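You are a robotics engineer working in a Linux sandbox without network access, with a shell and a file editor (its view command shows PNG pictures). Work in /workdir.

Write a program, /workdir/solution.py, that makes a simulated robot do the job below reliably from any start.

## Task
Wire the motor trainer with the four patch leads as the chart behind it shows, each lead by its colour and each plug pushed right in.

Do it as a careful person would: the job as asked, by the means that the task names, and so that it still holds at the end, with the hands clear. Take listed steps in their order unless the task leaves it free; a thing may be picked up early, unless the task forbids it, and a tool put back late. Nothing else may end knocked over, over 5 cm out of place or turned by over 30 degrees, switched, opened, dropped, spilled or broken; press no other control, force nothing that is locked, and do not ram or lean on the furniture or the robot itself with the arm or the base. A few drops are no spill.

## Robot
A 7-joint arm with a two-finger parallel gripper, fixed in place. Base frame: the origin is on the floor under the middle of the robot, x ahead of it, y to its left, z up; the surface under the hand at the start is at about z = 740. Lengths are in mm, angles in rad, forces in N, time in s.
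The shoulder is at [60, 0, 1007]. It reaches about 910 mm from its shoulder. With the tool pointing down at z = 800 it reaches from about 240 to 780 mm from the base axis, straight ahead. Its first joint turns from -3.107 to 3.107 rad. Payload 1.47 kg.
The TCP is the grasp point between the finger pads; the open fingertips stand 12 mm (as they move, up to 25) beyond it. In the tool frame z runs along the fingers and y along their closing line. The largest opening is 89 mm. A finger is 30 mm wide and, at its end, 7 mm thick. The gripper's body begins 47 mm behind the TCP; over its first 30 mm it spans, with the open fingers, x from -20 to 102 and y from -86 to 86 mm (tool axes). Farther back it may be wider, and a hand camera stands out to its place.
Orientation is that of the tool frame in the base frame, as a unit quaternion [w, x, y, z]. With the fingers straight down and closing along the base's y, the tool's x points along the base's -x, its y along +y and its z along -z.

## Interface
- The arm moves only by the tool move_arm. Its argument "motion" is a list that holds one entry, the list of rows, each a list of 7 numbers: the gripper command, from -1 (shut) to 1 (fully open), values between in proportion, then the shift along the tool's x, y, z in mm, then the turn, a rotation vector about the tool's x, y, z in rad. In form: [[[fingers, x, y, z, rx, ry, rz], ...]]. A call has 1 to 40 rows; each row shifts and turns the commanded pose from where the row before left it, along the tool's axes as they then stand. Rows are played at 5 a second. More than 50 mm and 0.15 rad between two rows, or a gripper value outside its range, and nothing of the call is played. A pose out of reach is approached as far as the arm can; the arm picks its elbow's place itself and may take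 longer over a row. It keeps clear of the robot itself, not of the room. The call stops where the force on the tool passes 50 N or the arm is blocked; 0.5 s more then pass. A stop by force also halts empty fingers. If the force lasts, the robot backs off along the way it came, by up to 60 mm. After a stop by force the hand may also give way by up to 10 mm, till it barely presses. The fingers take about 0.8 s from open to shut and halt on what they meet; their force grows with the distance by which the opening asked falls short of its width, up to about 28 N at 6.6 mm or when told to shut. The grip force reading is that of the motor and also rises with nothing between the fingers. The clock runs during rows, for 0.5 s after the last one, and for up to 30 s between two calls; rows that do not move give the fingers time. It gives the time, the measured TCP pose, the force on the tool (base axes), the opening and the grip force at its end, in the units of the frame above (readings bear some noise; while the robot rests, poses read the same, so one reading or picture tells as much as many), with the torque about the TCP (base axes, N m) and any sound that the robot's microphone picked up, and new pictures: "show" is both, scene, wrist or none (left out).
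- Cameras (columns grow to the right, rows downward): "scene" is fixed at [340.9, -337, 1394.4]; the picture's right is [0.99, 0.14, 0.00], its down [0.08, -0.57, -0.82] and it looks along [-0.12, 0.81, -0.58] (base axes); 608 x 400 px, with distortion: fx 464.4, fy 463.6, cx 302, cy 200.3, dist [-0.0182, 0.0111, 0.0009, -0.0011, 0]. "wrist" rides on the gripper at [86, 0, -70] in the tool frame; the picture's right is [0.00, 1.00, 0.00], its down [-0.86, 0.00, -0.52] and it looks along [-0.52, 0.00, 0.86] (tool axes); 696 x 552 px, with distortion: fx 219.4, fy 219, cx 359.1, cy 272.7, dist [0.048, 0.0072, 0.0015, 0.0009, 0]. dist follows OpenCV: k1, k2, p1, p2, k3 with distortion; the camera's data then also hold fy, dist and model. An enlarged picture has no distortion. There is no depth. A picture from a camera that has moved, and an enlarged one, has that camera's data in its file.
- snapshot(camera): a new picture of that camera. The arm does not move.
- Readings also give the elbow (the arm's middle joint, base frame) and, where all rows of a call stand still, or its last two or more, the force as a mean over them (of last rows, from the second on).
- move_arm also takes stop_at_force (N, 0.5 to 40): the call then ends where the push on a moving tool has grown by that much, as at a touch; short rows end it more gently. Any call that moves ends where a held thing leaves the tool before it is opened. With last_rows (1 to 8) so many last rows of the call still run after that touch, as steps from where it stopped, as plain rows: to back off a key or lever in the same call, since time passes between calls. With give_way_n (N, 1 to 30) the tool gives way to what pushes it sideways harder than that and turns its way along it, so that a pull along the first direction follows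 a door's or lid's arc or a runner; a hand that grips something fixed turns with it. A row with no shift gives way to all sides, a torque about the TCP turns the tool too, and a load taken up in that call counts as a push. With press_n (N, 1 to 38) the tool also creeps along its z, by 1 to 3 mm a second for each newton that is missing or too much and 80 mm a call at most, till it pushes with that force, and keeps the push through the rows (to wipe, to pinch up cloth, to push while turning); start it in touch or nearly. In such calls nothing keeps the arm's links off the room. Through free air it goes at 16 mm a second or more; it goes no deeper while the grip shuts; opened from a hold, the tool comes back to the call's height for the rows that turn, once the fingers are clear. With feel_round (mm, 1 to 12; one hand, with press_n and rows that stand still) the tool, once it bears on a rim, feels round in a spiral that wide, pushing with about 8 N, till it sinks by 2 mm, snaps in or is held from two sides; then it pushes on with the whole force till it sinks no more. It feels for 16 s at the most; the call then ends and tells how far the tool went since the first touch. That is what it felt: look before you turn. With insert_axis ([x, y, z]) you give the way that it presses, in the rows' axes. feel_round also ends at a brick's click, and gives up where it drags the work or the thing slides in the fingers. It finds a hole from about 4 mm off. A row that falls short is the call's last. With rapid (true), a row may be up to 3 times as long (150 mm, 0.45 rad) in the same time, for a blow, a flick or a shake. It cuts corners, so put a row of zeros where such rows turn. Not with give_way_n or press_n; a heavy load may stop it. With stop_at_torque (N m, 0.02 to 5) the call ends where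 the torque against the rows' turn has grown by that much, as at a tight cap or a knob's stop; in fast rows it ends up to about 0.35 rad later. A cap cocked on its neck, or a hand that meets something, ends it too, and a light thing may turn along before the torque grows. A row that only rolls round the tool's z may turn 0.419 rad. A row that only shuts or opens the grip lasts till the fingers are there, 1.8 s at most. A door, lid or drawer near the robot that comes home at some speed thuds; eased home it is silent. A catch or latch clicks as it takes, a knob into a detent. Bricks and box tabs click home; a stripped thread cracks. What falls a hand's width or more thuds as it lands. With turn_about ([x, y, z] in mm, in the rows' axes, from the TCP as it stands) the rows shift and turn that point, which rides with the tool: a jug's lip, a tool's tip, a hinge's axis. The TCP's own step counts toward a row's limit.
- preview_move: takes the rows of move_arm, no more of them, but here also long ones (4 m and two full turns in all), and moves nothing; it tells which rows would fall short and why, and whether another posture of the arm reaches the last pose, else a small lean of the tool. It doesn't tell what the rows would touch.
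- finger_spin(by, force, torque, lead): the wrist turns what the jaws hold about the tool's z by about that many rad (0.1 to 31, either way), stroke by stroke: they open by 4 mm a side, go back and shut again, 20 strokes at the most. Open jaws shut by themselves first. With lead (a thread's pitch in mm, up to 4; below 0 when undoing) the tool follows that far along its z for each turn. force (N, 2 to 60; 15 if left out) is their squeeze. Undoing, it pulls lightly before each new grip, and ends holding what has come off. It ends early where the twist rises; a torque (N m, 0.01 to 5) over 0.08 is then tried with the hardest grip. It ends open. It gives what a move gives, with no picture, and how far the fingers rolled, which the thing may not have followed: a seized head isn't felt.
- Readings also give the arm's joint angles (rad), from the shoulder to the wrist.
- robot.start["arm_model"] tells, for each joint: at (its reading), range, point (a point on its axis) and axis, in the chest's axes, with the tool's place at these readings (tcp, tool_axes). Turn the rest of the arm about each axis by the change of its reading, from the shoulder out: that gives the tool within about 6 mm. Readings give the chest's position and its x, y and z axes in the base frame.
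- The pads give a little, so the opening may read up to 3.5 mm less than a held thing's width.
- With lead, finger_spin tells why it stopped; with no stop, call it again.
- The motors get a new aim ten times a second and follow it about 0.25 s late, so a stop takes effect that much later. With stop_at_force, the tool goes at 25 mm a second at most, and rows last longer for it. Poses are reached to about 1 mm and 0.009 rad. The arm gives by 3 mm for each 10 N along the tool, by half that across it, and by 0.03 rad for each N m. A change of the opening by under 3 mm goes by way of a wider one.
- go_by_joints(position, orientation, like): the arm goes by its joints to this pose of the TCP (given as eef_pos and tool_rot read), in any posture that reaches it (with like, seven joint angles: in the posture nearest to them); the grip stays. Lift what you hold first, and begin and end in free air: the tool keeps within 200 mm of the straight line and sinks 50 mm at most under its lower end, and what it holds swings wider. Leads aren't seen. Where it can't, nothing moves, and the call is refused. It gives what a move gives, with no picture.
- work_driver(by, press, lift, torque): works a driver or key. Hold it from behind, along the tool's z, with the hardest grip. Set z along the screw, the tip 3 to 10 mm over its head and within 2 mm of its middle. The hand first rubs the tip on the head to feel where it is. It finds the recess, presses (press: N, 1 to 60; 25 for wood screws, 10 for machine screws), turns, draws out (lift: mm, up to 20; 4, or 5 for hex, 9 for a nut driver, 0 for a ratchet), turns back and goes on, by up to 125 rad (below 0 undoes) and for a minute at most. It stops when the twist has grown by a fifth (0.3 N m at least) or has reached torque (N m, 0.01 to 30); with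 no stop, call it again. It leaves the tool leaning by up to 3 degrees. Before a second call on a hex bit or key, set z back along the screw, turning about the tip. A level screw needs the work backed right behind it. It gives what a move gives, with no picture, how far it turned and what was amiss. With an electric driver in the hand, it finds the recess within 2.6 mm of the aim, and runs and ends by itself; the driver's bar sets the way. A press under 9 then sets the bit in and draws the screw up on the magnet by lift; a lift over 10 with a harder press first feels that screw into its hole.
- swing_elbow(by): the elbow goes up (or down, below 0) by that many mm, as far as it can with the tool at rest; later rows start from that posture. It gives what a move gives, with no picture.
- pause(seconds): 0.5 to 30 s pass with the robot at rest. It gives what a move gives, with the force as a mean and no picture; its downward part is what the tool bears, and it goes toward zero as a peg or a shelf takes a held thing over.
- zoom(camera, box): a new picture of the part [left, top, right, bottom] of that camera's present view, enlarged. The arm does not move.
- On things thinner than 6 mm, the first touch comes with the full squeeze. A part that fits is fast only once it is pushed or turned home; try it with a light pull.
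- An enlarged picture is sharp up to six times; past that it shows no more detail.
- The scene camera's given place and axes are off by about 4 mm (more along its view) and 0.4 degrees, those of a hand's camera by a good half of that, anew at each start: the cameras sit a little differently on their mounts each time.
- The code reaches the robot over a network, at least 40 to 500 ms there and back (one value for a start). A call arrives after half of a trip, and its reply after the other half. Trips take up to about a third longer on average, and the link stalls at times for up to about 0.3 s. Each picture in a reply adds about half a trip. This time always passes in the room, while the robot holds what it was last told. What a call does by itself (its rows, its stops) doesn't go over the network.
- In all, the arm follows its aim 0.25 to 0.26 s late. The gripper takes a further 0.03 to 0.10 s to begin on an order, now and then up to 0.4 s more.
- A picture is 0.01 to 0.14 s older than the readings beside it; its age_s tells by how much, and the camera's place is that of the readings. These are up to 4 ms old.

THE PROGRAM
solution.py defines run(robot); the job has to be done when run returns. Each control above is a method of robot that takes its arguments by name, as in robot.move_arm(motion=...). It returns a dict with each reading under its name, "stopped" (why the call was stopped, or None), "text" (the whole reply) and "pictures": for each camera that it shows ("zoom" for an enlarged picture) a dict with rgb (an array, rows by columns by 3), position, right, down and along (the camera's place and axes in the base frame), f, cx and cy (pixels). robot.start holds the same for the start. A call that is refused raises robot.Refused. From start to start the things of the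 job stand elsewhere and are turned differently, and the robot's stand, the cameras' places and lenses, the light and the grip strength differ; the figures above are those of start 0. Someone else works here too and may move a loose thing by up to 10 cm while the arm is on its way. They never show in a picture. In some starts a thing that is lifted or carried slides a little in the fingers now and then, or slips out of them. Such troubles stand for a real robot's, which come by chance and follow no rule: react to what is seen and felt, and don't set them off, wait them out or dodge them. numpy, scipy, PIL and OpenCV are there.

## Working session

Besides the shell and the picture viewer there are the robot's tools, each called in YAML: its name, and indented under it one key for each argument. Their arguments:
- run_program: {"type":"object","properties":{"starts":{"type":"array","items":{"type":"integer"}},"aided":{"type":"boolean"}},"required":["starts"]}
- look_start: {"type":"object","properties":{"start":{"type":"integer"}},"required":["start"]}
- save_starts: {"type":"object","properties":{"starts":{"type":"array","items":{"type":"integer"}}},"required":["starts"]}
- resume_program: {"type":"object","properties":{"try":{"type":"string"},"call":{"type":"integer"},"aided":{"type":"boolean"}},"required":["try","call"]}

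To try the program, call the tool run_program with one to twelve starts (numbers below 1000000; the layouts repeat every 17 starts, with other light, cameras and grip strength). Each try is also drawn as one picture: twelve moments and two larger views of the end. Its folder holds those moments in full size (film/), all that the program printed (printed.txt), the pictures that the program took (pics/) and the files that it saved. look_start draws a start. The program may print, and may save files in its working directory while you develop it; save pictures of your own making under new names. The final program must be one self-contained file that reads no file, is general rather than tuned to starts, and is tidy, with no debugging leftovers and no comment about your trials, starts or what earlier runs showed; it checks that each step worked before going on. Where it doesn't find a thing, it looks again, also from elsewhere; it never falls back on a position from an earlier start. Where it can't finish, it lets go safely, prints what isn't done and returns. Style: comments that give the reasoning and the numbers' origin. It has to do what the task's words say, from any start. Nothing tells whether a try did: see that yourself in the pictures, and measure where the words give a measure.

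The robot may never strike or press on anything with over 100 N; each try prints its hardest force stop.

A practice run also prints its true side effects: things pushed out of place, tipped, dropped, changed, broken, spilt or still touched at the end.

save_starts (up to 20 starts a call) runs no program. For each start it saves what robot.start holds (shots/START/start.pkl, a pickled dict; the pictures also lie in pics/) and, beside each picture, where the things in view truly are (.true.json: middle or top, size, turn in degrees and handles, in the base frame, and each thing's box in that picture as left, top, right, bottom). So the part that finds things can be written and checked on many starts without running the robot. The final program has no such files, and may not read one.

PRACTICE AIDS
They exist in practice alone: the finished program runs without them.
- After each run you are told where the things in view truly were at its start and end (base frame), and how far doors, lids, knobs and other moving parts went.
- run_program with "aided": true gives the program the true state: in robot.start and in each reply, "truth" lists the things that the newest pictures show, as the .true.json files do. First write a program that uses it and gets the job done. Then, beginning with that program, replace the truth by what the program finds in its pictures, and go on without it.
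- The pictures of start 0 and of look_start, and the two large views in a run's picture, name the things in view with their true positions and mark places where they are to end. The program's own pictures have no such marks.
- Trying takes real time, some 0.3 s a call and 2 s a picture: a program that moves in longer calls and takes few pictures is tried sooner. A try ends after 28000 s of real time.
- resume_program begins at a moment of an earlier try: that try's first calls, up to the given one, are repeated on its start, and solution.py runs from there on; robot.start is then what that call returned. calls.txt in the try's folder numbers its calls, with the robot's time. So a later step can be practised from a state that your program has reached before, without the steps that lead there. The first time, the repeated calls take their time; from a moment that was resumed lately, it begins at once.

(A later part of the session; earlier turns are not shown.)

```bash
cd /workdir && cat src/e_arm.py src/z_dbg.py f.sh build.sh
```

```text
# ---------------------------------------------------------------- the arm

REACH = 720.0                   # from the shoulder, fingers down, by the robot's data
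STILL = np.zeros(6)


class Arm:
    """The robot's calls and readings, in the bench frame."""

    def __init__(self, robot):
        self.robot, self.reading = robot, robot.start
        self.frame = Frame()
        self.gap = 89.0                          # the opening last asked for
        self.side = 1 if robot.start["joint angles"][6] > 0 else -1      # see unwind()
        self.clicks = 0                          # how often a plug was heard to snap home
        self.mount_error = np.zeros(6)           # of the wrist camera: shift, rotation vector

    @property
    def at(self):
        return self.frame.local(self.reading["eef_pos"])

    @property
    def axes(self):
        in_base = Rotation.from_quat(np.roll(self.reading["tool_rot"], -1)).as_matrix()
        return self.frame.axes.T @ in_base

    @property
    def shoulder(self):
        return self.frame.local((60, 0, 1007))

    def bearing(self, point):
        """The heading from the shoulder to a point."""
        return heading_of(np.asarray(point)[..., :2] - self.shoulder[:2])

    def reaches(self, point, reach=REACH - 30):
        return np.linalg.norm(np.asarray(point)[..., :2] - self.shoulder[:2], axis=-1) < reach

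    def winding(self, point, axes):
        """The hand's heading, counted without a jump over the range of the last joint."""
        middle = self.bearing(point) + self.side * np.pi / 2
        return middle + wrap(heading_of(-axes[:, 0]) - middle)

    def play(self, steps, **options):
        """Play rows of (shift, turn) in the tool's axes; tells whether they all ran."""
        rows = [[self.gap / 44.5 - 1] + [float(v) for v in step] for step in steps]
        for first in range(0, len(rows), 40):
            self.reading = self.robot.move_arm(motion=[rows[first:first + 40]], **options)
            self.clicks += "snap" in str(self.reading.get("heard"))
            if self.reading["stopped"] or "out of reach" in self.reading["text"]:
                return False
        return True

    def move(self, point, axes=None, step=40.0, **options):
        """Go straight to a pose, by at most `step` mm a row; tells whether nothing stopped it."""
        if not self.reaches(point, REACH + 40):
            raise Trouble("the place is out of reach")
        start = now = self.axes
        axes = start if axes is None else axes
        shift = np.asarray(point, float) - self.at
        swing = self.winding(point, axes) - self.winding(self.at, start)
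        tilt = Rotation.from_matrix((turn(swing) @ start).T @ axes).as_rotvec()
        count = int(max(np.linalg.norm(shift) / step, np.linalg.norm([swing, *tilt]) / 0.12)) + 1
        steps = []
        for share in np.arange(1, count + 1) / count:
            then = turn(share * swing) @ start @ Rotation.from_rotvec(share * tilt).as_matrix()
            steps.append(np.r_[shift @ now / count, Rotation.from_matrix(now.T @ then).as_rotvec()])
            now = then
        # Still rows let the arm settle; a picture is up to 0.14 s older than its pose.
        return self.play(steps + [STILL] * (2 if "show" in options else 1), **options)

    def look(self, point, heading, lean=0.0):
        """A wrist picture from a pose, with the TCP's reading."""
        if not self.move(point, hand_axes(heading, lean), show="wrist"):
            self.play([STILL] * 2, show="wrist")
        return self.reading["pictures"]["wrist"], self.reading["eef_pos"]

    def grip(self, gap):
        self.gap = gap
        self.play([STILL] * 2)
        return self.reading["finger_gap"]

    def wrist_view(self, picture, tcp, frame=None, mount_error=None):
        """A wrist picture, placed by the TCP's reading and the camera's calibrated mount."""
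        frame = frame or self.frame
        error = self.mount_error if mount_error is None else mount_error
        tool = View.as_given(picture, frame).axes @ CAMERA_AXES.T
        return View(picture, frame.local(tcp) + tool @ (CAMERA_AT + error[:3]),
                    tool @ Rotation.from_rotvec(error[3:]).as_matrix() @ CAMERA_AXES)

    def unwind(self, side):
        """Take the plain posture, upper arm forward, with the last joint wound to this side.

        With the camera toward the robot, the last joint is half a turn from its zero, and can
        get there from either end of its range. From the negative end (-1) the hand can turn
        freely to the right, from the positive end (1) to the left. The change is made high
        over the bench, where the camera can swing round, and 430 mm from the shoulder, where
        the upper arm can stand upright, so that the tool swings least.
        """
        bearing = self.bearing((0, 0))
        point = self.shoulder * (1, 1, 0) + 430 * forward(bearing) + 230 * UP
        self.move(point, hand_axes(bearing + 0.3 * self.side))
        if self.reading["joint angles"][1] < -0.2:
            self.reading = self.robot.swing_elbow(by=150)
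        axes = self.frame.axes @ hand_axes(bearing + 0.25)
        azimuth, aside = wrap(self.frame.heading + bearing + np.pi / 2), 0.5 * (side < 0)
        self.reading = self.robot.go_by_joints(
            position=self.frame.base(point).tolist(),
            orientation=np.roll(Rotation.from_matrix(axes).as_quat(), 1).tolist(),
            like=[float(azimuth - 3 * aside), 0.1 + aside, 3.5 * aside, 2.2, -aside, 1.2, 2.8 * side])
        self.side = side
        self.move(point + 80 * forward(bearing))                 # the upper arm leans forward

    def keep_posture(self):
        """Near the robot the elbow may pass over the shoulder, or round behind it. The first
        or the third joint would then end before the far sockets are reached."""
        joints = self.reading["joint angles"]
        if self.side > 0 or joints[1] < 0 or not -1 < joints[2] < 2.3:
            self.unwind(-1)




# ======== DEBUG HOOKS
import pickle, builtins, traceback; np.set_printoptions(suppress=True)
LOG=open('log.txt','w'); REC=[]; ARM=[]; BRIEF=[]
def print(*a):
    t=' '.join(str(x) for x in a); LOG.write((f"[{ARM[0].reading['t']:.0f} c{ARM[0].robot.n}] " if ARM else '')+t+'\n'); LOG.flush()
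    if not t.startswith(' '): BRIEF.append(t)
class Spy:
    def __init__(s,r): s.r=r; s.start=r.start; s.Refused=r.Refused; s.n=0; s.truth=[]
    def __getattr__(s,k):
        def f(**kw):
            o=getattr(s.r,k)(**kw); s.n+=1
            if any('out of reach' in q for q in o): print('  SHORT',np.round(o['joint angles'],1))
            if o.get('stopped') and kw.get('stop_at_force',0)!=3 and 'press_n' not in kw: print('  stopped',o['stopped'][:60],o.get('contact_force'))
            if o.get('heard') and o['heard']!='snap': print('  heard',o['heard'])
            if k=='go_by_joints': print('  joints',np.round(o['joint angles'],1))
            if k=='zoom':
                a=ARM[0]; tr=None
                P=[t for t in o.get('truth',[]) if 'plug' in t['name']]
                if P:
                    t=min(P,key=lambda t:np.linalg.norm(a.frame.local(t['centre'])-a.at+20*UP)); tr=(a.frame.local(t['centre']),t)
                    print('  inhand',np.round(tr[0]-a.at,1),t.get('tilt'),'gap',a.reading['finger_gap'])
                REC.append(('zoom',s.n,a.at,a.axes,a.reading['eef_pos'],tr))
            if o.get('truth'): s.truth=getattr(s,'truth',[])[-6:]+[o['truth']]
            if 'wrist' in o.get('pictures',{}): REC.append(('wrist',s.n,o.get('eef_pos')))
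            return o
        return f
_Arm=Arm
def Arm(r): a=_Arm(r); ARM.append(a); return a
_Survey=Survey
def Survey(*r):
    s=_Survey(*r); a=ARM[0]; a.last=len(s.plugged)
    REC.append(('survey',a.robot.n,a.frame.origin,a.frame.heading,a.mount_error,s.points,[tuple(p) for p in s.loose],[tuple(p) for p in s.plugged.values()],getattr(a.robot,'truth',None)))
    print(' survey',sum(r[0]=='survey' for r in REC)-1,':',len(s.loose),'in',' '.join(f'{k}{p.colour[:3]}{p.at[1]+15:.1f}' for k,p in sorted(s.plugged.items())),'|',' '.join(f'{p.colour[:3]}{f:.2f}' for p,f in getattr(s,'dbg',[])))
    if len(s.loose)+len(s.plugged)!=8: BRIEF.append(f'SEEN {len(s.loose)}+{len(s.plugged)}')
    return s
def _wrap(f,tag):
    def g(arm,lead,end,*r):
        BRIEF.append(lead.colour[:3]+(tag or (f'{lead.sockets[end]}' if r[0] is None else '-p'))); return f(arm,lead,end,*r)
    return g
move_plug,draw_out,press_home=_wrap(move_plug,''),_wrap(draw_out,'-TUG'),_wrap(press_home,'-PRESS')
MOST_MOVES=18
_run=run
def run(robot):
    try: _run(Spy(robot))
    except Exception: print(traceback.format_exc()[-700:])
    pickle.dump(REC,open('rec.pkl','wb')); builtins.print('; '.join(BRIEF)[-900:],'END',getattr(ARM[0],'last',0))
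f () { sh lg.sh $1 $2 $3 | sed 's/again [^;]*; //; s/; down \[0 0\] 0.0//; s/ open 21//; s/ height//g; s/\. / /g; s/\.\]/]/g; s/\[ /[/g; s/\(\] [0-9]*\) gap [0-9.]*/\1/g'; }
cat src/a_base.py src/b_trainer.py src/c_leads.py src/d_*.py src/e_arm.py src/f_*.py 2>/dev/null > core.py
cat core.py src/z_dbg.py > solution.py
```

```bash
cd /workdir && cat src/f_job.py
```

```text
# ---------------------------------------------------------------- handling a plug

# TCP heights. The shut fingertips stand 25 mm beyond the TCP.
GRIP_Z = 26.5                   # tips 1.5 mm over the bench
CARRY_Z = 88.0                  # tips and a held plug pass over the plugged-in leads
HOVER_Z = 118.0                 # a plug under the fingers shows in front of their tips
LOOK_Z = 190.0                  # tips pass over the motor, which stands 135 mm high
GENTLE = 6.0                    # N: well over the noise, under the 9 N that pull a plug out
FIRM = 22.0                     # N: twice what a straight plug needs to snap home
SHUT = 2.0                      # an opening too narrow for a cable


def grip_point(pose, z):
    return np.array([*beside(pose, 0, -GRIP_BACK), z])


def look_again(arm, plug, heading):
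    """The plug as it lies now, seen from just above it: someone may have moved it."""
    view = arm.wrist_view(*arm.look(grip_point(pose_of(plug), HOVER_Z), heading))
    seen, fit = PlugFit([Overhead(view, WHOLE_BENCH)], plug.colour, plug.at).refine(
        np.array([*plug.at, plug.heading, plug.pitch]), free=(0, 1, 3))
    shift = np.linalg.norm(seen.at - plug.at)
    print('  again', np.round(seen.at - plug.at, 1), round(fit, 2)) #DBG
    if fit < GOOD_FIT / 2 or shift > 8:
        raise Trouble("the plug is no longer where it was")
    return seen if shift > 2.5 and fit > 0.7 else plug


def open_place(pose, hanging):
    """The nearest pose over which none of these points hang, for the fingers and a plug."""
    offsets = np.stack(np.meshgrid(*[np.arange(-48, 49, 3)] * 2), -1).reshape(-1, 2)
    places = np.c_[beside(pose, *offsets.T), np.full(len(offsets), pose[2])]
    too_near_face = places[:, 1] > max(pose[1], -45 - 80 * abs(np.sin(pose[2])))
    costs = (np.linalg.norm(offsets, axis=1) / 30 + 9 * too_near_face
             + 4 * shortfall(room(places, hanging, opening=SHUT), 5)
             + 1.5 * shortfall(room(places, hanging, 40, opening=SHUT), 3))
    print('  down', offsets[costs.argmin()], round(costs.min(), 1)) #DBG
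    return places[costs.argmin()]


def grasp(arm, pose, top, z, opening, near):
    """Shut the fingers at a pose and TCP height z, on a thing that is `top` mm high.

    To trap no other cable, they go down shut, where none hangs, and then move over the thing
    and open. That eases hanging cables aside with the fingers' outsides. Returns the way
    back up, as TCP points.
    """
    place, axes = open_place(pose, near[near[:, 2] > max(top - 2, 11)]), hand_axes(pose[2])
    over = GRIP_Z + top + 1
    way = [grip_point(place, CARRY_Z), grip_point(place, over), grip_point(pose, over)]
    way = way[:2] if np.allclose(place, pose) else way
    print('  room', round(room(pose, near), 1), 'z', round(z, 1), 'open', round(opening)) #DBG
    if not (arm.move(way[0], axes)
            and all(arm.move(point, axes, stop_at_force=GENTLE) for point in way[1:])):
        raise Trouble("the fingers met something on their way")
    arm.grip(opening)
    arm.move(grip_point(pose, z), axes, step=3, stop_at_force=GENTLE)
    if arm.at[2] > z + 5:
        raise Trouble("something lies under the fingertips")
    arm.grip(0)
    print('  gap', arm.reading["finger_gap"], 'z', round(arm.at[2], 1)) #DBG
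    return way[:1] if len(way) == 2 else way[::-1]


def holds_plug(arm):
    """The body is 12 mm across its flats and 16 across its corners."""
    return 10 < arm.reading["finger_gap"] < 17


def carry(arm, point, heading, lean=0.0):
    arrived = arm.move(point, hand_axes(heading, lean), stop_at_force=GENTLE)
    if not holds_plug(arm):
        raise Trouble("the plug slipped out")
    if not arrived:
        raise Trouble("the lead is caught")


def lower(arm, z):
    """Lower what is held until the TCP is at z, or until it rests on something."""
    point = (*arm.at[:2], max(z, GRIP_Z))
    if not arm.move(point, stop_at_force=GENTLE / 2) and arm.at[2] > point[2] + 12:
        arm.move(point, stop_at_force=GENTLE)


def let_go(arm):
    arm.grip(max(arm.gap, OPENING))
    arm.move((*arm.at[:2], max(arm.at[2], HOVER_Z)), step=20)
    arm.gap = SHUT


def look_in_hand(arm, colour):
    wrist = arm.robot.start["pictures"]["wrist"]
    column, row = round(wrist["cx"]), round(wrist["cy"])
    picture = arm.robot.zoom(camera="wrist", box=[column - 98, row - 35, column + 98, row + 120])
    view = arm.wrist_view(picture["pictures"]["zoom"], arm.reading["eef_pos"])
    hand = arm.axes @ hand_axes(0).T
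    return Held(View(view.picture, (view.at - arm.at) @ hand, hand.T @ view.axes), colour)


def press(arm):
    """Feel round for the hole, if the pin is not in it yet, and push the plug right in."""
    arm.play([STILL] * 3, press_n=FIRM, feel_round=6, insert_axis=arm.axes[1].tolist())


def plug_in(arm, colour, socket, drop):
    """Put the held plug, its middle `drop` mm below the TCP, into a socket."""
    hole = np.array([SOCKET_X[socket], 0, SOCKET_Z])
    before = hole + (0, -PIN_TIP - GRIP_BACK - 19, drop)       # clear even if the plug has slid
    carry(arm, (*before[:2], CARRY_Z), 0)
    carry(arm, before, 0)
    measure, clicks = ("height", -drop), arm.clicks
    for _ in range(3):
        *tip, pitch = look_in_hand(arm, colour).pose(*measure)
        if pitch > 0.06:
            # Something of its colour behind the sleeve has the same look as a raised pin.
            carry(arm, before + (20, 0, 25), 0)
            *tip, pitch = min([(*tip, pitch), look_in_hand(arm, colour).pose(*measure)],
                              key=lambda pose: pose[2])
        print('  held', np.round(tip, 1), round(pitch, 2), measure[0]) #DBG
        if not (-0.5 < pitch < 0.25 and 28 < tip[0] < 54):
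            raise Trouble("the plug has slid too far in the fingers")
        # The hand leans so that the pin is level.
        lean = -pitch * (abs(pitch) > 0.04)
        touching = hole - turn(0, lean) @ (0, *tip)
        carry(arm, touching - (0, 12, 0), 0, lean)
        arm.move(touching + (0, 20, 0), hand_axes(0, lean), step=2, stop_at_force=GENTLE / 2)
        depth = arm.at[1] - touching[1]
        print('  touch', np.round(arm.at - touching, 1)) #DBG
        # The pin meets the face at depth 0, rubs in the hole from about 4 on and is home at
        # 18. A plug that has slid along the line of sight touches the face sooner or later.
        if depth > -4:
            press(arm)
            print('  push', np.round(arm.at - touching, 1), arm.clicks - clicks) #DBG
            if arm.clicks > clicks or arm.at[1] - touching[1] > 16:
                return
        measure = ("reach", tip[0] - depth)
        arm.move((arm.at[0], before[1], arm.at[2]), stop_at_force=FIRM)
    raise Trouble("the pin did not find the hole")


def move_plug(arm, lead, end, spot):
    """Take a lead's plug to a spot on the bench or, with no spot, into its socket."""
    plug, near = lead.plugs[end], lead.round_about(end)
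    heading = hand_heading(arm, lead.poses[end], -1)
    if abs(wrap(heading - plug.heading)) > MOST_ASKEW:
        # Wound to the left the hand reaches no socket, so it only lays the plug straight.
        arm.unwind(1)
        heading = hand_heading(arm, lead.poses[end], 1)
        spot = lead.spot_near(end, lead.goals[end] if spot is None else spot)
    if plug.socket is None:
        plug = look_again(arm, plug, heading)
    pose = np.array([*plug.at[:2], heading])
    # A plug that lies askew to the hand needs a wider opening, and the pads then turn it.
    askew = 38 * abs(np.sin(plug.heading - heading))
    opening = askew + (OPENING if room(pose, near, opening=OPENING + askew) > 2 else TIGHT_OPENING)
    height = PLUG_RADIUS if plug.at[2] < 7 else plug.at[2]
    # The fingertips stay over a cable that lies on the bench beside the plug.
    z = GRIP_Z + max(height - 7, 4 * (room(pose, near, opening=opening) < 1))
    way_up = grasp(arm, pose, height + PLUG_RADIUS + 20 * abs(np.sin(plug.pitch)), z, opening, near)
    if not holds_plug(arm):
        raise Trouble("the fingers did not close on the plug")
    drop = arm.at[2] - height
    try:
        if plug.socket is not None:
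            arm.move(arm.at - (0, 30, 0), stop_at_force=FIRM)
            way_up = [(*arm.at[:2], CARRY_Z)]
        for point in way_up:
            carry(arm, point, heading)
        if spot is None:
            plug_in(arm, lead.colour, lead.sockets[end], drop)
        else:
            carry(arm, grip_point(spot, CARRY_Z), hand_heading(arm, spot, arm.side))
            lower(arm, drop + PLUG_RADIUS + 0.5)
    except (Trouble, arm.robot.Refused):
        if arm.reading["finger_gap"] > SHUT:
            spot = lead.spot_near(end, (arm.at[:2] + pose[:2]) / 2)
            if arm.move((*arm.at[:2], CARRY_Z), stop_at_force=GENTLE):
                arm.move(grip_point(spot, CARRY_Z), hand_axes(hand_heading(arm, spot, arm.side)),
                         stop_at_force=GENTLE)
            lower(arm, drop + PLUG_RADIUS + 0.5)
        raise


def draw_out(arm, lead, end, tries):
    """Draw a plug that the fingers can't get round into the open, by its cable."""
    _, grip, height = lead.cable_grip(end, tries)
    goal = lead.tug_goal(end, grip)
    print('  tug', np.round(grip, 1), round(height), np.round(goal, 1)) #DBG
    arm.move(grip_point(grip, HOVER_Z), hand_axes(grip[2]))
    # On the bench a cable's middle is 2.5 mm high, so the tips go down as far as they can.
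    grasp(arm, grip, height + 4, GRIP_Z - 1 + max(height - 7, 0), CABLE_OPENING,
          lead.round_about(end, TUG_POINTS + 3))
    if arm.reading["finger_gap"] < SHUT:
        raise Trouble("the fingers did not close on the cable")
    # High enough for the tips to pass over plugs, low enough for the plug to slide under loops.
    z = max(arm.at[2], GRIP_Z + 15)
    drawn = (arm.move(grip_point(grip, z), stop_at_force=GENTLE)
             and arm.move(grip_point(goal, z), hand_axes(goal[2]), stop_at_force=GENTLE))
    lower(arm, GRIP_Z + 2)
    if not drawn:
        raise Trouble("the lead is caught")


def press_home(arm, lead, end):
    """Push a plug right in that seems to stand proud; tells whether it went any deeper."""
    pose, clicks = lead.poses[end], arm.clicks
    arm.move(grip_point(pose, HOVER_Z), hand_axes(0))
    grasp(arm, pose, SOCKET_Z + PLUG_RADIUS, GRIP_Z + SOCKET_Z - PLUG_RADIUS, OPENING,
          lead.round_about(end))
    if not holds_plug(arm):
        raise Trouble("the fingers did not close on the plug")
    y = arm.at[1]
    press(arm)
    return arm.clicks > clicks or arm.at[1] > y + 3


# ---------------------------------------------------------------- the job

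# Three staggered rows, so that cables of any direction are seen from different sides.
LOOK_POINTS = np.array([(-200, -5), (-230, -190), (-80, -115), (80, -115), (230, -190), (200, -5),
                        (0, -5)], float)
MOST_MOVES = 32                 # four for each plug


def look_round(arm, shift=(0, 0)):
    shots = []
    arm.keep_posture()
    for point in LOOK_POINTS + shift:
        while not arm.reaches(point):
            point -= (10 * np.sign(point[0] - arm.shoulder[0]), 5)
        # Square to the face, as far as the last joint allows.
        shots.append(arm.look((*point, LOOK_Z), min(0, arm.bearing(point) + 0.2)))
    arm.keep_posture()
    return shots


def locate_trainer(arm):
    """The rough bench frame. If the start's pictures don't give it, the arm moves round at
    its height, out of the scene camera's way, and looks outward itself."""
    for heading in (None, -1.6, -0.8, 0.0, -1.2, -2.4):
        if heading is not None:
            point = arm.shoulder * (1, 1, 0) + 450 * forward(heading) + arm.at[2] * UP
            arm.move(point, hand_axes(heading + 0.3 * arm.side, 0.3), show="both")
        for camera in ("scene", "wrist"):
            frame = find_trainer(View.as_given(arm.reading["pictures"][camera], Frame()))
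            if frame:
                return frame
    raise Trouble("the trainer is nowhere to be seen")


def measure_sockets(arm):
    """Calibrate on views from near, far and aslant; returns those that serve for a survey."""
    for shift in np.array([(0, 0, 0), (40, -20, 0), (-40, -30, 0)]):
        shots = [arm.look(shift + point, *angles) for point, *angles in (
            ((0, -185, LOOK_Z), 0), ((90, -70, 125), -0.5, 0.4), ((-130, -70, 125), 0, 0.4),
            ((-190, -70, 125), -0.6))]
        arm.frame = find_trainer(View.as_given(shots[2][0], Frame()), arm.frame) or arm.frame
        overhead_shots = look_round(arm, shift[:2])
        if calibrate(arm, shots + overhead_shots):
            return overhead_shots
    raise Trouble("the sockets could not be measured")


def look_at_chart(arm):
    for point in ((0, -10, 330), (-90, -20, 300), (90, -20, 360), (0, -80, 280)):
        wiring = read_chart(arm.wrist_view(*arm.look(point, 0, 0.95)))
        if wiring:
            return wiring
    raise Trouble("the chart could not be read")


def survey_leads(arm, shots):
    """A survey from these shots or, if it lacks a plug, a better one from other places."""
    best = Survey([Overhead(arm.wrist_view(*shot)) for shot in shots])
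    for shift, area in (((45, -40), FREE_BENCH), ((-45, -60), WHOLE_BENCH)):
        if len(best.plugs()) < 2 * len(COLOURS):
            again = Survey([Overhead(arm.wrist_view(*shot), area) for shot in look_round(arm, shift)])
            best = max(best, again, key=lambda survey: len(survey.plugs()))
    return best


def make_move(arm, survey, leads, history):
    """Do the one thing that is due next."""
    proud = [(lead, end, None) for lead in leads for end in (0, 1) if end not in lead.free_ends
             and not history.is_home(lead.plugs[end])]
    unplugged = [lead for lead in leads if lead.free_ends]
    lead, end, spot = plan(survey, unplugged, history) if unplugged else proud[0]
    history.begun, tries = lead.colour, history.failures(lead.plugs[end])
    print(' MOVE', lead.colour, np.round(lead.plugs[end].at), round(lead.plugs[end].heading, 2), round(lead.plugs[end].pitch, 2), '->', lead.sockets[end] if spot is None else spot) #DBG
    try:
        if not unplugged:
            if not press_home(arm, lead, end):
                history.depths.pop(lead.sockets[end])          # it was home, and only looks proud
                history.note_home(lead.plugs[end])
        elif lead.plugs[end].socket is None and (lead.hemmed_in(end) + tries) % 2:
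            history.failed.append(lead.plugs[end])             # counts only if it stays put
            draw_out(arm, lead, end, tries)
        else:
            move_plug(arm, lead, end, spot)
            history.detours[lead.colour] += spot is not None
    except (Trouble, arm.robot.Refused) as trouble:
        print(f"{lead.colour} lead: {trouble}")
        if history.failures(lead.plugs[end]) == tries:
            history.failed.append(lead.plugs[end])
    finally:
        let_go(arm)


def wire_up(arm, wiring, shots):
    """Survey and move in turn; returns the (colour, socket)s that are not right in the end."""
    history = History()
    for move in range(MOST_MOVES + 1):
        survey = survey_leads(arm, shots)
        wrong = [(colour, socket) for colour in COLOURS for socket in wiring[colour]]
        for plug in survey.plugged.values():
            if (plug.colour, plug.socket) in wrong and history.is_home(plug):
                wrong.remove((plug.colour, plug.socket))
                history.note_home(plug)
        leads = [Lead(arm, survey, colour, wiring[colour]) for colour in dict(wrong)
                 if survey.plugs(colour)]
        if not leads or move == MOST_MOVES:
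            return wrong
        make_move(arm, survey, leads, history)
        shots = look_round(arm)


def run(robot):
    arm = Arm(robot)
    try:
        arm.frame = locate_trainer(arm)
        arm.gap = SHUT
        arm.unwind(-1)
        wiring = look_at_chart(arm)
        wrong = wire_up(arm, wiring, measure_sockets(arm))
        arm.move((0, -60, 320))                                    # well clear of the work
    except (Trouble, robot.Refused) as trouble:
        print(f"Not done: the trainer is not fully wired, because {trouble}.")
        return
    for colour, socket in wrong:
        box = next(name for name, left, right in BOXES if left < SOCKET_X[socket] < right)
        print(f"Not done: no {colour} plug is seen right in {box} {SOCKET_NAMES[socket]}.")
    if not wrong:
        print("All four leads are plugged in as the chart shows.")
```

```bash
cd /workdir && cat src/c_leads.py; cat lg.sh; cat sv.py mkres.py
```

```text
# ---------------------------------------------------------------- seeing the leads

# at: the middle of the body; socket: the one that its pin is in, if any.
Plug = namedtuple("Plug", "colour at heading pitch socket", defaults=(0.0, None))

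# What the hand covers in a wrist picture with the fingers up to 25 mm open, as tangents.
HAND_OUTLINE = np.array([(-0.2, 0.04), (0.2, 0.04), (0.36, 0.42), (0.95, 0.68), (1.6, 1.4),
                         (-1.6, 1.4), (-0.95, 0.68), (-0.36, 0.42)])
FREE_BENCH = (322, 283)         # free of other things: 55 mm past the trainer's ends, 283 before it
WHOLE_BENCH = (400, 330)
GOOD_FIT = 0.3                  # a plug in plain view fits with 0.9, a mere cable with about 0
BODY_CORNERS = np.array([(x, y, z) for x in (-5.7, 5.7) for y in (-15, 15) for z in (-5.7, 5.7)])
PIN = np.array([(x, y, 0) for x in (-2, 2) for y in (18, 23, 28, PIN_TIP)])
SLEEVE_RIM = np.array([(radius * np.cos(a), y, radius * np.sin(a))
                       for y, radius in ((-15, 4.5), (-30, 2.3)) for a in np.arange(6) * np.pi / 3])


class Overhead:
    """A wrist view redrawn on the bench top at 1 px/mm, sorted into bare bench and leads.

    What is neither stays unknown, as does all outside the area (|x|, -y at most).
    """

    def __init__(self, view, area=FREE_BENCH):
        self.at, self.corner = view.at, -np.array(area)
        grid = plane_grid((0, 0, 0), (1, 0, 0), (0, 1, 0), np.arange(-area[0], area[0]),
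                          np.arange(-area[1], 40))
        clear = np.ones(view.rgb.shape[:2], np.float32)
        cv2.fillPoly(clear, [(HAND_OUTLINE * view.lens[0, 0] + view.lens[:2, 2]).astype(int)], 0)
        # Farther than 65 degrees from straight below, a cable is thinner than two pixels.
        seen = (view.sample(clear, grid) > 0.99) & (np.linalg.norm(grid - self.at, axis=-1)
                                                   < 2.4 * self.at[2])
        # The faces are plain up to 29 mm, under the rings, but for the seam at their foot.
        on_face = self.at + (grid - self.at) * (self.at[1] / np.minimum(self.at[1] - grid[..., 1:2], -1))
        seen &= (grid[..., 1] < -3) | ((np.abs(on_face[..., 2] - 17) < 12) & np.any(
            [(left + 4 < on_face[..., 0]) & (on_face[..., 0] < right - 4) for _, left, right in BOXES], 0))
        rgb = view.sample(view.rgb.astype(np.float32), grid)
        light = rgb / np.median(rgb[seen], axis=0) if seen.any() else rgb
        # The ratio of brightest to darkest channel is 1 on the bench and e^1.5 on a lead.
        vivid = np.log((light.max(-1) + 0.06) / (light.min(-1) + 0.06))
        coloured = np.clip((vivid - 0.35) / 0.4, 0, 1)
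        # The black lead has 0.25 of the ground's brightness, shadows 0.5 or more. The ground
        # is what remains without the dark things up to 27 mm wide.
        grey = light.max(-1)
        ground = cv2.morphologyEx(cv2.blur(grey, (3, 3)), cv2.MORPH_CLOSE, np.ones((27, 27)))
        grey = grey / np.clip(ground, 0.5, 1.1)
        black = np.clip((0.54 - grey) / 0.16, 0, 1) * (1 - cv2.dilate(coloured, np.ones((5, 5))))
        # A sheen on a black plug's top is as light as a shadow, but has black on both sides.
        disc = cv2.getStructuringElement(cv2.MORPH_ELLIPSE, (13, 13))
        sheen = cv2.morphologyEx(black, cv2.MORPH_CLOSE, disc) * (grey < 0.85)
        black = np.maximum(black, 0.5 * sheen * (1 - coloured))
        seen &= ground > 0.5
        self.seen, kind = np.float32(seen), colour_of(light)
        self.leads = np.dstack([seen * (black if colour == "black" else coloured * (kind == i))
                                for i, colour in enumerate(COLOURS)]).astype(np.float32)
        self.bare = np.float32(seen * (1 - coloured) * (1 - sheen) * np.clip((grey - 0.42) / 0.25, 0, 1))
        # Where leads cross, colour bleeds into black, so brightness tells which is in front.
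        dark = (grey < 0.42) & (cv2.dilate(black * (grey < 0.35), np.ones((13, 13))) > 0.9) & (vivid < 0.7)
        self.front = np.select([~seen, dark, (coloured > 0.9) & (grey > 0.5)], [-1, COLOURS.index("black"), kind], -1)

    def project(self, points):
        gain = self.at[2] / (self.at[2] - points[..., 2:])
        return self.at[:2] + (points[..., :2] - self.at[:2]) * gain - self.corner

    def level(self, image, corner, size, step, z):
        """What an image of this view shows on a level grid at the height z."""
        gain = step * self.at[2] / (self.at[2] - z)
        column, row = self.project(np.array([*corner, z]))
        return cv2.warpAffine(image, np.array([[gain, 0, column], [0, gain, row]]), size,
                              flags=cv2.INTER_LINEAR | cv2.WARP_INVERSE_MAP)


class PlugFit:
    """Fits a plug's outline to the pixels of its colour near a place, in several views."""

    def __init__(self, views, colour, near):
        self.colour, self.near, self.patches = colour, near, []
        for view in views:
            middle = np.round(view.project(np.asarray(near, float)))
            shift = np.c_[np.eye(2), 60 - middle]
            leads, bare, seen = (cv2.warpAffine(image, shift, (120, 120))
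                                 for image in (view.leads, view.bare, view.seen))
            if seen[45:75, 45:75].mean() > 0.3:
                # Sums along the rows turn a sum over an area into one round its outline.
                sums = np.cumsum(np.dstack([leads[..., COLOURS.index(colour)], bare, seen]), 1)
                self.patches.append((view, middle - 59.5, sums))

    def covered(self, pose):
        """The pixels within the outline, over all views: of own colour, bare, and in all."""
        total = np.zeros(3)
        axes = turn(*pose[3:])
        for view, corner, sums in self.patches:
            body, sleeve = (cv2.convexHull((view.project(pose[:3] + part @ axes.T) - corner)
                                           .astype(np.float32)) for part in (BODY_CORNERS, SLEEVE_RIM))
            overlap = cv2.intersectConvexConvex(body, sleeve)[1]
            for outline, sign in ((body, 1), (sleeve, 1), (overlap, -1)):
                if outline is not None:
                    total += sign * sum_within(outline[:, 0], sums)
        return total

    def gain(self, pose):
        if np.linalg.norm(pose[:3] - self.near) > 25 or abs(pose[4]) > 1.5:     # off the patches
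            return -1e9
        own, bare, _ = self.covered(np.asarray(pose, float))
        return own - 1.5 * bare

    def refine(self, pose, free=(0, 1, 2, 3, 4)):
        """The best plug near a pose (x, y, z, heading, pitch), and how well it fits, up to 1."""
        steps = np.diag([2.5, 2.5, 2.5, 0.15, 0.15])[list(free)]
        simplex = np.vstack([np.zeros(len(free)), np.eye(len(free))])
        best = minimize(lambda k: -self.gain(pose + k @ steps), simplex[0], method="Nelder-Mead",
                        options=dict(initial_simplex=simplex, xatol=0.04, fatol=1))
        pose = pose + best.x @ steps
        own, bare, seen = self.covered(pose)
        fit = (own - bare) / max(seen, 150)
        return Plug(self.colour, pose[:3], wrap(pose[3]), pose[4]), fit


def sum_within(outline, row_sums):
    """The sums of an image's channels within a polygon (Green's theorem)."""
    edges = np.roll(outline, -1, 0) - outline
    points = outline[:, None] + edges[:, None] * ((np.arange(80, dtype="f") + 0.5) / 80)[:, None]
    values = cv2.remap(row_sums, points, None, cv2.INTER_LINEAR, borderMode=cv2.BORDER_REPLICATE)
    return np.abs(edges[:, 1] @ values.mean(1))


class Survey:
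    """The leads in 3-D: the points of each, and its plugs."""

    CORNER, SIZE, STEP, HEIGHTS = np.array([-400, -330]), (400, 164), 2, np.arange(2, 90, 2)

    def __init__(self, views):
        self.views = views
        self.points, self.loose, self.plugged = {}, [], {}
        support = self.carve()
        for index, colour in enumerate(COLOURS):
            solid = support[..., index] > 0
            points = self.places(np.argwhere(solid))
            self.find_plugged(colour, points)
            self.find_loose(colour, solid, points)
            pins = [plug.at + PIN @ turn(plug.heading, plug.pitch).T for plug in self.plugs(colour)]
            self.points[colour] = np.vstack([self.without_ghosts(points, support[..., index][solid]), *pins])

    def plugs(self, colour=None):
        return [plug for plug in [*self.plugged.values(), *self.loose]
                if colour in (None, plug.colour)]

    def places(self, cells):
        return np.c_[self.CORNER + self.STEP * cells[:, :0:-1], self.HEIGHTS[cells[:, 0]]] * 1.0

    def carve(self):
        """A cell is a lead's if two views show its colour there and hardly any the bench."""
        support = []
        for z in self.HEIGHTS:
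            grid = (self.CORNER, self.SIZE, self.STEP, z)
            own = sum(view.level(view.leads, *grid) for view in self.views)
            bare = sum(view.level(view.bare, *grid) ** 2 for view in self.views)[..., None]
            support.append((own - bare) * ((own > 1.5) & (own > 3.5 * bare)))
        return np.array(support)

    def without_ghosts(self, points, support):
        """Rays to different parts of a lead also cross in mid-air. A true point is the best
        supported one on its ray in most views; of equals the lowest, as leads sag."""
        support = support - 0.015 * points[:, 2]
        votes = np.zeros(len(points))
        for view in self.views:
            pixels = np.round(view.project(points)).astype(int)
            inside = np.flatnonzero(((pixels >= 0) & (pixels < view.bare.shape[::-1])).all(1))
            columns, rows = pixels[inside].T
            best = np.zeros(view.bare.shape)
            np.maximum.at(best, (rows, columns), support[inside])
            best = cv2.dilate(best, np.ones((3, 3)))[rows, columns]
            votes[inside] += view.leads[rows, columns].sum(1) * np.where(support[inside] > best - 0.4, 1, -1)
        points = points[votes > 0]
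        return points[cKDTree(points).query_ball_point(points, 8, return_length=True) >= 4]

    def find_plugged(self, colour, points):
        for socket, x in enumerate(SOCKET_X):
            rear = np.array([x, -2 * BODY_HALF, SOCKET_Z])
            if (np.linalg.norm((points - rear) / (7, 14, 7), axis=1) < 1).sum() > 30:
                plug, fit = PlugFit(self.views, colour, rear).refine(
                    np.array([x, -BODY_HALF, SOCKET_Z, 0, 0]), free=[1])
                if fit > GOOD_FIT:
                    self.plugged[socket] = plug._replace(socket=socket)

    def find_loose(self, colour, solid, points):
        """Fit plugs where the lead is thick: a cable fills a fifth of a 10 mm cube."""
        def merit(result):
            # In a crowd an outline also fits back to front, or on two cables side by side.
            # A true plug has its colour behind the sleeve, and none at the pin.
            plug, fit = result
            marks = plug.at + np.outer((-42, 28), turn(plug.heading, plug.pitch)[:, 1])
            behind, ahead = np.linalg.norm(points[:, None] - marks, axis=-1).min(0) < 5
            return fit + 0.15 * behind - 0.15 * ahead

        fill = ndimage.uniform_filter(solid.astype(np.float32), 5, mode="constant")
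        cells = np.argwhere(fill > 0.6)
        thick = self.places(cells[np.argsort(-fill[fill > 0.6])])
        plugs = self.plugs(colour)
        for plug in plugs:
            thick = thick[np.linalg.norm(thick - plug.at, axis=1) > 30]
        found = []
        while len(thick) and len(found) < 8 and len(plugs) < 2:
            distance = np.linalg.norm(thick - thick[0], axis=1)
            middle = thick[distance < 26].mean(0)
            fitter = PlugFit(self.views, colour, middle)
            heading = max(np.arange(12) * np.pi / 12, key=lambda h: fitter.gain([*middle, h, 0]))
            found.append(max((fitter.refine(np.array([*middle, h, 0]))
                              for h in (heading, heading - np.pi)), key=merit))
            thick = thick[(distance > 16) & (np.linalg.norm(thick - found[-1][0].at, axis=1) > 26)]
        self.dbg = getattr(self, "dbg", []) + found #DBG
        for plug, fit in sorted(found, key=merit, reverse=True):
            apart = all(np.linalg.norm(plug.at - other.at) > 11 for other in self.plugs())
            if fit > GOOD_FIT and apart and len(self.plugs(colour)) < 2:
                self.loose.append(plug)

    def cable(self, plug):
        """Points of the cable from a plug's sleeve on, 8 mm apart, as far as it can be followed."""
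        way = -turn(plug.heading, plug.pitch)[:, 1]
        path, hidden = [plug.at - (SLEEVE_END + 8) * way, plug.at - SLEEVE_END * way], 0
        points = self.points[plug.colour]
        while hidden < 8 and len(path) < CABLE_LENGTH / 8 + 2:
            ahead = path[-1] + 8 * way / np.linalg.norm(way)
            near = points[np.linalg.norm((points - ahead) / (1, 1, 2), axis=1) < 6 + hidden]
            path.append(near.mean(0) if len(near) else ahead)
            way, hidden = path[-1] - path[-3], 0 if len(near) else hidden + 1
        return np.array(path[1:max(len(path) - hidden, 5)])

    def crossings(self, upper, lower):
        """The places (x, y) where one lead interrupts another, which shows on both sides."""
        reaches = np.round(np.outer((7, 13, 20), np.exp(1j * np.arange(24) * np.pi / 24))).ravel()
        down, right = reaches.real.astype(int), reaches.imag.astype(int)
        places = []
        for view in self.views:
            pixels = np.argwhere(view.front == COLOURS.index(upper))
            rows, columns = pixels.T[..., None] + 20
            below = np.pad(view.leads[..., COLOURS.index(lower)] > 0.9, 20)
            between = below[rows + down, columns + right] & below[rows - down, columns - right]
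            # A lead that merely runs between two strands has bare bench beside it.
            bare = np.pad(view.bare > 0.9, 20)
            for sign in (0.5, -0.5):
                between &= ~bare[rows + np.int32(sign * down), columns + np.int32(sign * right)]
            places.append(pixels[between.any(1), ::-1] + view.corner)
        return np.vstack(places)

    def pinned(self, plug, colour):
        """How much the lead of this colour holds a plug down, from 0 to 1: the more, the
        nearer to the plug it lies on its cable. A crossing shows as 30 pixels or more."""
        cable = self.cable(plug)[:, :2]
        under, over = (cKDTree(self.crossings(*pair)).query_ball_point(cable, 12, return_length=True)
                       for pair in ((colour, plug.colour), (plug.colour, colour)))
        nearness = 1 - 8 * np.arange(len(cable)) / CABLE_LENGTH
        return (np.clip((under - over) / 30, 0, 1) * nearness).max()


class Held:
    """Where a plug is in the fingers, from an enlarged wrist picture in the hand's frame.

    That frame has the TCP as its origin, y ahead and z up. The pads fix the plug sideways, but
    it can slide and tilt between them. The camera looks along the slit between the pads and
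    gives two sight lines: to the body's front edge, and to where the sleeve is 6.5 mm thick.
    """

    FRONT_EDGE, NECK = np.array([14.5, 5.6]), np.array([-23.6, 0.0])

    def __init__(self, view, colour):
        angles = np.radians(np.arange(30, 66, 0.05))                    # down from the camera
        self.camera = view.at[1:]
        rays = np.c_[np.zeros(len(angles)), np.cos(angles), -np.sin(angles)]
        depths = (view.at[2] + 20) / np.sin(angles)                     # to the plug's usual axis
        slit = (view.at * (0, 1, 1) + depths[:, None] * rays)[:, None] + np.outer(np.arange(-45, 46) / 10, (1, 0, 0))
        light = view.sample(view.rgb, slit) / np.percentile(view.rgb, 80, axis=(0, 1))
        own = (light.min(-1) < 0.5) & (colour_of(light) == COLOURS.index(colour))
        self.dbg = (view.sample(view.rgb, slit), own) #DBG
        widths = ndimage.median_filter(own.sum(1) / 10, 9)
        runs, count = ndimage.label(ndimage.binary_closing(widths > 6.5, np.ones(25)))
        if not count:
            raise Trouble("no plug shows in the fingers")
        self.sights = angles[runs == 1 + np.bincount(runs)[1:].argmax()][[0, -1]]

    def pose(self, known, value):
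        """(tip ahead, tip up, pitch), given one more measure: the `height` of the body's
        middle, or the `reach` of the pin's tip."""
        def misses(guess):
            cos, sin = np.cos(guess[2]), np.sin(guess[2])
            marks = np.array([self.FRONT_EDGE, self.NECK, (0, 0)]) - (PIN_TIP, 0)
            marks = guess[:2] + marks @ [[cos, sin], [-sin, cos]]
            ahead, up = (marks[:2] - self.camera).T
            return [*(125 * (np.arctan2(-up, ahead) - self.sights)),
                    (marks[2, 1] if known == "height" else guess[0]) - value]

        return least_squares(misses, [PIN_TIP + GRIP_BACK, -20, 0], x_scale=[1, 1, 0.03]).x


# compact log: lg.sh run from to
sed -e 's/ |.*//' -e 's/stopped stopped in row/stop r/; s/: the force on the tool changed by as much a*//' -e 's/np.float64//' -e 's/  */ /g' -e 's/\(\.[0-9]\)[0-9]\{3,\}/\1/g' runs/$1/log.txt | awk '/SHORT/{if(s++>0)next} !/SHORT/{s=0} {if($0!~/survey/){sub(/^\[[0-9]* c[0-9]*\] /,"");printf "; %s",$0}else printf "\n%s",$0}' | sed -n "$((${2:-0}+2)),$((${3:-99}+2))p"; echo
import sys
from rs import *
ims=[]
for a in sys.argv[1:]:
    run,idx=a.split(':'); S=surveys(run)
    for i in map(int,idx.split(',')):
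        im=np.ascontiguousarray(draw_survey(S[i])[20:370,70:730]); cv2.putText(im,f'{run[9:]}:{i}',(5,340),0,0.8,(0,120,0),2); im[:,-1]=0; im[-1]=0; ims.append(im)
while len(ims)%3: ims.append(ims[0]*0)
cv2.imwrite('tmp/m.png',cv2.resize(np.vstack([np.hstack(ims[i:i+3]) for i in range(0,len(ims),3)])[...,::-1],None,fx=.6,fy=.6,interpolation=cv2.INTER_AREA))
# mkres.py RUN body.py : solution.py = core + hooks + a run() that starts from RUN's calibration
import sys,pickle,os
run,body=sys.argv[1:3]
os.system('sh build.sh')
r=[r for r in pickle.load(open(f'runs/{run}/rec.pkl','rb')) if r[0]=='survey'][0]
cal=f"""
def resumed(arm):
    arm.frame=Frame({r[2].tolist()},{float(r[3])}); arm.mount_error=np.array({r[4].tolist()}); arm.gap=SHUT
    if 'wrist' not in arm.robot.start['pictures']: arm.robot.start['pictures']['wrist']=arm.robot.r.snapshot(camera='wrist')['pictures']['wrist']
    return arm
"""
open('solution.py','w').write(open('core.py').read()+cal+open(body).read()+open('src/z_dbg.py').read())
```

```bash
cd /workdir && ls runs | tail -30; cat runs/015_start45/log.txt | cut -c1-200 | head -80
```

```text
009_start1
009_start9
010_start17
010_start18
010_start19
010_start22
010_start23
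010_start26
011_start17
012_start17
013_start17
013_start18
013_start22
014_start34
014_start35
014_start36
014_start37
014_start38
014_start39
015_start40
015_start41
015_start42
015_start43
015_start44
015_start45
015_start46
015_start47
015_start48
015_start49
015_start50
[5 c2]   joints [-0.9  0.6  1.9  2.1 -0.6  1.3 -2.9]
[37 c15]  survey 0 : 8 in  | red0.84 red0.85 yel0.91 yel0.92 yel0.90 blu0.81 blu0.83 bla0.69 bla0.77
[37 c15]  MOVE red [-121.  -54.    5.] -0.49 -0.02 -> 1
[44 c16]   again [-0.2  0.3  0. ] 0.95
[44 c16]   down [0 0] 0.0
[44 c16]   room 46.1 z 26.5 open 21
[53 c21]   gap 12.0 z 26.2
[61 c25]   inhand [  0.1   8.3 -20.9] 90 gap 12.0
[61 c25]   held [ 38.8 -19.8] 0.01 height
[65 c27]   touch [-0.1  5.   0.3]
[70 c28]   push [-1.  18.7  1. ] 1
[86 c37]  survey 1 : 7 in 1red0.5 | red0.84 red0.19 yel0.91 yel0.92 yel0.90 blu0.81 blu0.82 bla0.56 bla0.72
[86 c37]  MOVE red [-40. -90.   5.] -0.69 -0.02 -> 3
[92 c38]   again [0.5 0.2 0. ] 0.94
[92 c38]   down [0 0] 0.0
[92 c38]   room 46.1 z 26.5 open 21
[100 c43]   gap 11.9 z 27.0
[108 c47]   inhand [  0.6   8.4 -20.5] 90 gap 11.9
[108 c47]   held [ 39.2 -20.8] 0.01 height
[112 c49]   touch [-0.6  6.3 -0.2]
[116 c50]   push [-1.1 19.3  0.8] 1
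[134 c59]  survey 2 : 6 in 1red0.2 3red0.3 | yel0.92 yel0.92 blu0.81 blu0.83 bla0.68 bla0.79
[134 c59]  MOVE blue [  92. -113.    5.] 0.29 -0.03 -> 6
[139 c60]   again [-0.4  0.4  0. ] 0.94
[139 c60]   down [0 0] 0.0
[139 c60]   room 24.0 z 26.5 open 26
[147 c65]   gap 12.0 z 26.7
[156 c69]   inhand [  0.3   9.1 -20.4] 90 gap 12.0
[156 c69]   held [ 40.6 -20.8] -0.0 height
[160 c71]   touch [-0.1  6.1 -0.2]
[164 c72]   push [-0.3 19.1  0.5] 1
[182 c81]  survey 3 : 5 in 1red0.0 3red0.8 6blu0.7 | yel0.91 yel0.93 yel0.91 blu0.81 bla0.80 bla0.67
[182 c81]  MOVE blue [183. -66.   5.] -0.26 -0.03 -> 7
[187 c82]   again [0.2 0.6 0. ] 0.93
[187 c82]   down [0 0] 0.0
[187 c82]   room 8.7 z 26.5 open 21
[195 c87]   gap 12.1 z 27.5
[203 c91]   inhand [ -0.5   7.7 -21. ] 90 gap 12.1
[203 c91]   held [ 38.5 -21.6] -0.0 height
[206 c93]   touch [-0.3  4.8 -0.4]
[211 c94]   push [ 0.2 19.4  0.6] 1
[230 c103]  survey 4 : 4 in 1red-0.3 3red0.5 6blu0.3 7blu1.1 | yel0.91 yel0.77 yel0.72 bla0.80 bla0.69
[230 c103]  MOVE yellow [ 233. -108.    5.] -0.09 -0.02 -> 8
[234 c104]   again [-0.2  0.2  0. ] 0.99
[234 c104]   down [0 0] 0.0
[234 c104]   room 48.7 z 26.5 open 21
[242 c109]   gap 12.1 z 26.5
[251 c113]   inhand [ -0.    8.3 -21.1] 90 gap 12.1
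[251 c113]   held [ 39.  -20.5] 0.0 height
[255 c115]   touch [-0.   5.5 -0.1]
[268 c116]   push [ 1.3 18.9  0.7] 1
[287 c125]  survey 5 : 3 in 1red-0.1 3red0.5 6blu0.9 7blu0.9 8yel-0.6 | yel0.93 yel0.88 bla0.79 bla0.68
[287 c125]  MOVE yellow [127. -76.   6.] 0.13 -0.01 -> 5
[291 c126]   again [-0.   0.1  0. ] 0.99
[291 c126]   down [0 0] 0.0
[291 c126]   room 4.2 z 26.5 open 21
[299 c131]   gap 12.0 z 26.9
[309 c135]   inhand [ -0.2   8.3 -20.5] 90 gap 12.0
[309 c135]   held [ 39.6 -20.4] 0.02 height
[313 c137]   touch [-0.4  5.   0.5]
[317 c138]   push [-0.4 19.4  0.9] 1
[334 c147]  survey 6 : 2 in 1red0.1 3red1.0 5yel-0.4 6blu0.3 7blu0.4 8yel-1.2 | bla0.80 bla0.68
[334 c147]  MOVE black [-173. -151.    4.] -0.07 -0.02 -> 2
[338 c148]   again [-0.2  0.3  0. ] 0.95
[338 c148]   down [-12  -3] 0.4
[338 c148]   room 3.1 z 26.5 open 21
[348 c154]   gap 12.1 z 26.6
[360 c160]   inhand [ -0.5   7.  -20.1] 90 gap 12.1
[360 c160]   held [ 37.7 -20.4] 0.01 height
[364 c162]   touch [-0.5  6.   0.2]
[369 c163]   push [-0.9 19.1  1.4] 1
[385 c172]  survey 7 : 1 in 1red0.2 2bla1.3 3red0.5 5yel-0.7 6blu0.3 7blu0.3 8yel-1.1 | bla0.65
[385 c172]  MOVE black [ -76. -107.    5.] -0.44 -0.04 -> 4
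[389 c173]   again [0.  0.3 0. ] 0.95
[389 c173]   down [-15 -12] 0.6
[389 c173]   room -14.5 z 30.5 open 18
[396 c178]   stopped stopped in row 4: the force on the tool changed by as much a [-0.9, 1.1, 0.8]
[397 c178] black lead: something lies under the fingertips
[414 c187]  survey 8 : 1 in 1red-0.1 2bla1.8 3red0.4 5yel-0.3 6blu0.2 7blu0.5 8yel-0.9 | bla0.59
[414 c187]  MOVE black [-58. -98.   5.] -0.55 -0.05 -> 4
```

```bash
cd /workdir && sed -n '80,120p' runs/015_start45/log.txt | cut -c1-220; sed -n '172,215p' runs/015_start45/calls.txt | cut -c1-200; ls runs/015_start45 runs/015_start45/film; python sv.py 015_start45:0,4,6,7,8,9
```

```text
[414 c187]  MOVE black [-58. -98.   5.] -0.55 -0.05 -> 4
[414 c187]   tug [-111.9 -178.6   -0.7] 3 [ -94.2 -251.3   -0.7]
[418 c188]   down [0 0] 0.0
[418 c188]   room 7.6 z 25.5 open 15
[426 c193]   gap 3.7 z 25.5
[428 c195]   stopped stopped in row 2: the force on the tool changed by as much a [1.6, 3.3, 0.1]
[432 c196] black lead: the lead is caught
[443 c202]   stopped stopped in row 6: the held thing left the tool; the commande [-8.1, 20.2, -13.5]
[446 c204]   stopped stopped in row 3: the force on the tool passed its limit at  [-2.9, 8.4, -4.8]
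[446 c204]   heard pop
[453 c207]  survey 9 : 0 in 1red-0.3 3red-0.2 5yel-0.9 6blu0.2 7blu0.1 8yel-1.0 | 
[468 c214]  survey 10 : 0 in 1red0.2 3red0.0 5yel-0.4 6blu0.6 7blu0.3 8yel-1.2 | 
[484 c221]  survey 11 : 0 in 1red0.6 3red0.6 5yel-1.9 6blu0.2 7blu-0.2 8yel-0.6 | bla0.26 bla0.16 bla0.15 bla0.14
[488 c222] Not done: no black plug is seen right in SUPPLY GND.
[488 c222] Not done: no black plug is seen right in DRIVER GND.
172 385.4 s move_arm
173 388.6 s move_arm
174 390.0 s move_arm
175 392.7 s move_arm
176 394.3 s move_arm
177 395.5 s move_arm
178 396.9 s move_arm
179 398.0 s move_arm
180 399.8 s move_arm
181 401.8 s move_arm
182 403.8 s move_arm
183 405.9 s move_arm
184 408.0 s move_arm
185 410.0 s move_arm
186 412.1 s move_arm
187 414.4 s move_arm
188 417.8 s move_arm
189 419.0 s move_arm
190 421.9 s move_arm
191 423.3 s move_arm
192 424.7 s move_arm
193 426.1 s move_arm
194 427.6 s move_arm
195 430.8 s move_arm
196 432.1 s move_arm
197 434.2 s move_arm
198 436.0 s move_arm
199 438.4 s move_arm
200 441.0 s move_arm
201 443.0 s move_arm
202 444.8 s move_arm
203 445.8 s move_arm
204 446.9 s move_arm
205 448.5 s move_arm
206 450.6 s move_arm
207 452.8 s move_arm
208 455.8 s move_arm
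209 457.9 s move_arm
210 459.9 s move_arm
211 461.8 s move_arm
212 463.9 s move_arm
213 465.9 s move_arm
214 468.0 s move_arm
215 471.7 s move_arm
runs/015_start45:
calls.txt
film
film.png
log.txt
pics
printed.txt
rec.pkl
solution.py

runs/015_start45/film:
00_0s.png
01_29s.png
02_56s.png
03_76s.png
04_103s.png
05_131s.png
06_164s.png
07_211s.png
08_268s.png
09_317s.png
10_394s.png
11_488s.png
```

View /workdir/tmp/m.png

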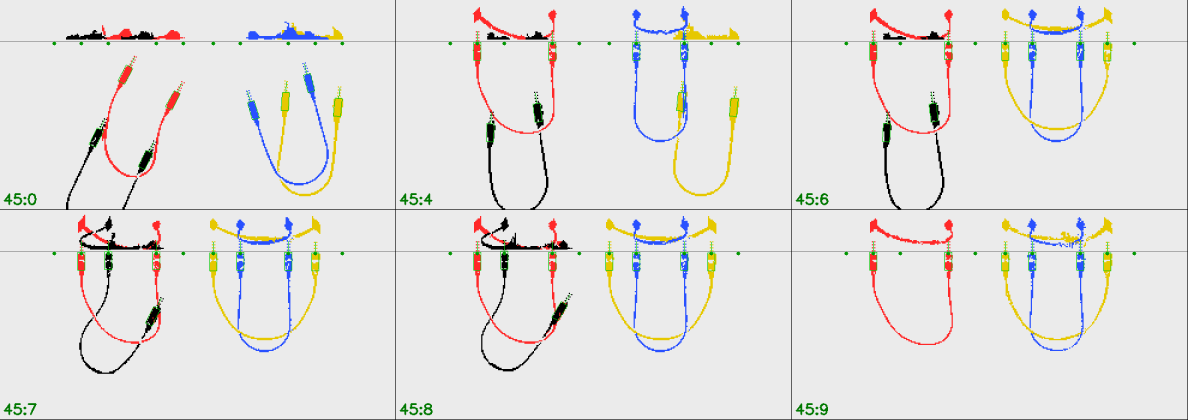

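```bash
cd /workdir && ls runs/015_start45/pics | grep png | tail -26 | tr '\n' ' '; cat mont.py; cat runs/015_start45/printed.txt | tail -5
```

```text
223_wrist.png 224_wrist.png 225_wrist.png 238_wrist.png 239_wrist.png 241_wrist.png 242_wrist.png 243_wrist.png 244_wrist.png 245_wrist.png 246_wrist.png 247_wrist.png 248_wrist.png 249_wrist.png 250_wrist.png 251_wrist.png 252_wrist.png 253_wrist.png 255_wrist.png 256_wrist.png 257_wrist.png 258_wrist.png 259_wrist.png 260_wrist.png 261_wrist.png 262_wrist.png import sys, cv2, numpy as np, os
# usage: mont.py out cols scale files...
out,cols,sc=sys.argv[1],int(sys.argv[2]),float(sys.argv[3])
fs=sys.argv[4:]
ims=[cv2.resize(cv2.imread(f),None,fx=sc,fy=sc,interpolation=cv2.INTER_AREA) for f in fs]
H=max(i.shape[0] for i in ims); W=max(i.shape[1] for i in ims)
rows=-(-len(ims)//cols)
M=np.zeros((rows*H,cols*W,3),np.uint8)
for j,(f,im) in enumerate(zip(fs,ims)):
    cv2.putText(im,os.path.basename(f)[:-4],(4,14),0,0.45,(0,255,0),1)
    M[(j//cols)*H:(j//cols)*H+im.shape[0],(j%cols)*W:(j%cols)*W+im.shape[1]]=im
cv2.imwrite(out,M)
red1; red3; blu6; blu7; yel8; yel5; bla2; bla4; black lead: something lies under the fingertips; bla-TUG; black lead: the lead is caught; SEEN 0+6; SEEN 0+6; SEEN 0+6; Not done: no black plug is seen right in SUPPLY GND.; Not done: no black plug is seen right in DRIVER GND. END 6
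```

```bash
cd /workdir && P=runs/015_start45/pics; python mont.py tmp/m.png 3 0.6 $P/238_wrist.png $P/239_wrist.png $P/241_wrist.png $P/243_wrist.png $P/245_wrist.png runs/015_start45/film/11_488s.png
```

```text
(no output)
```

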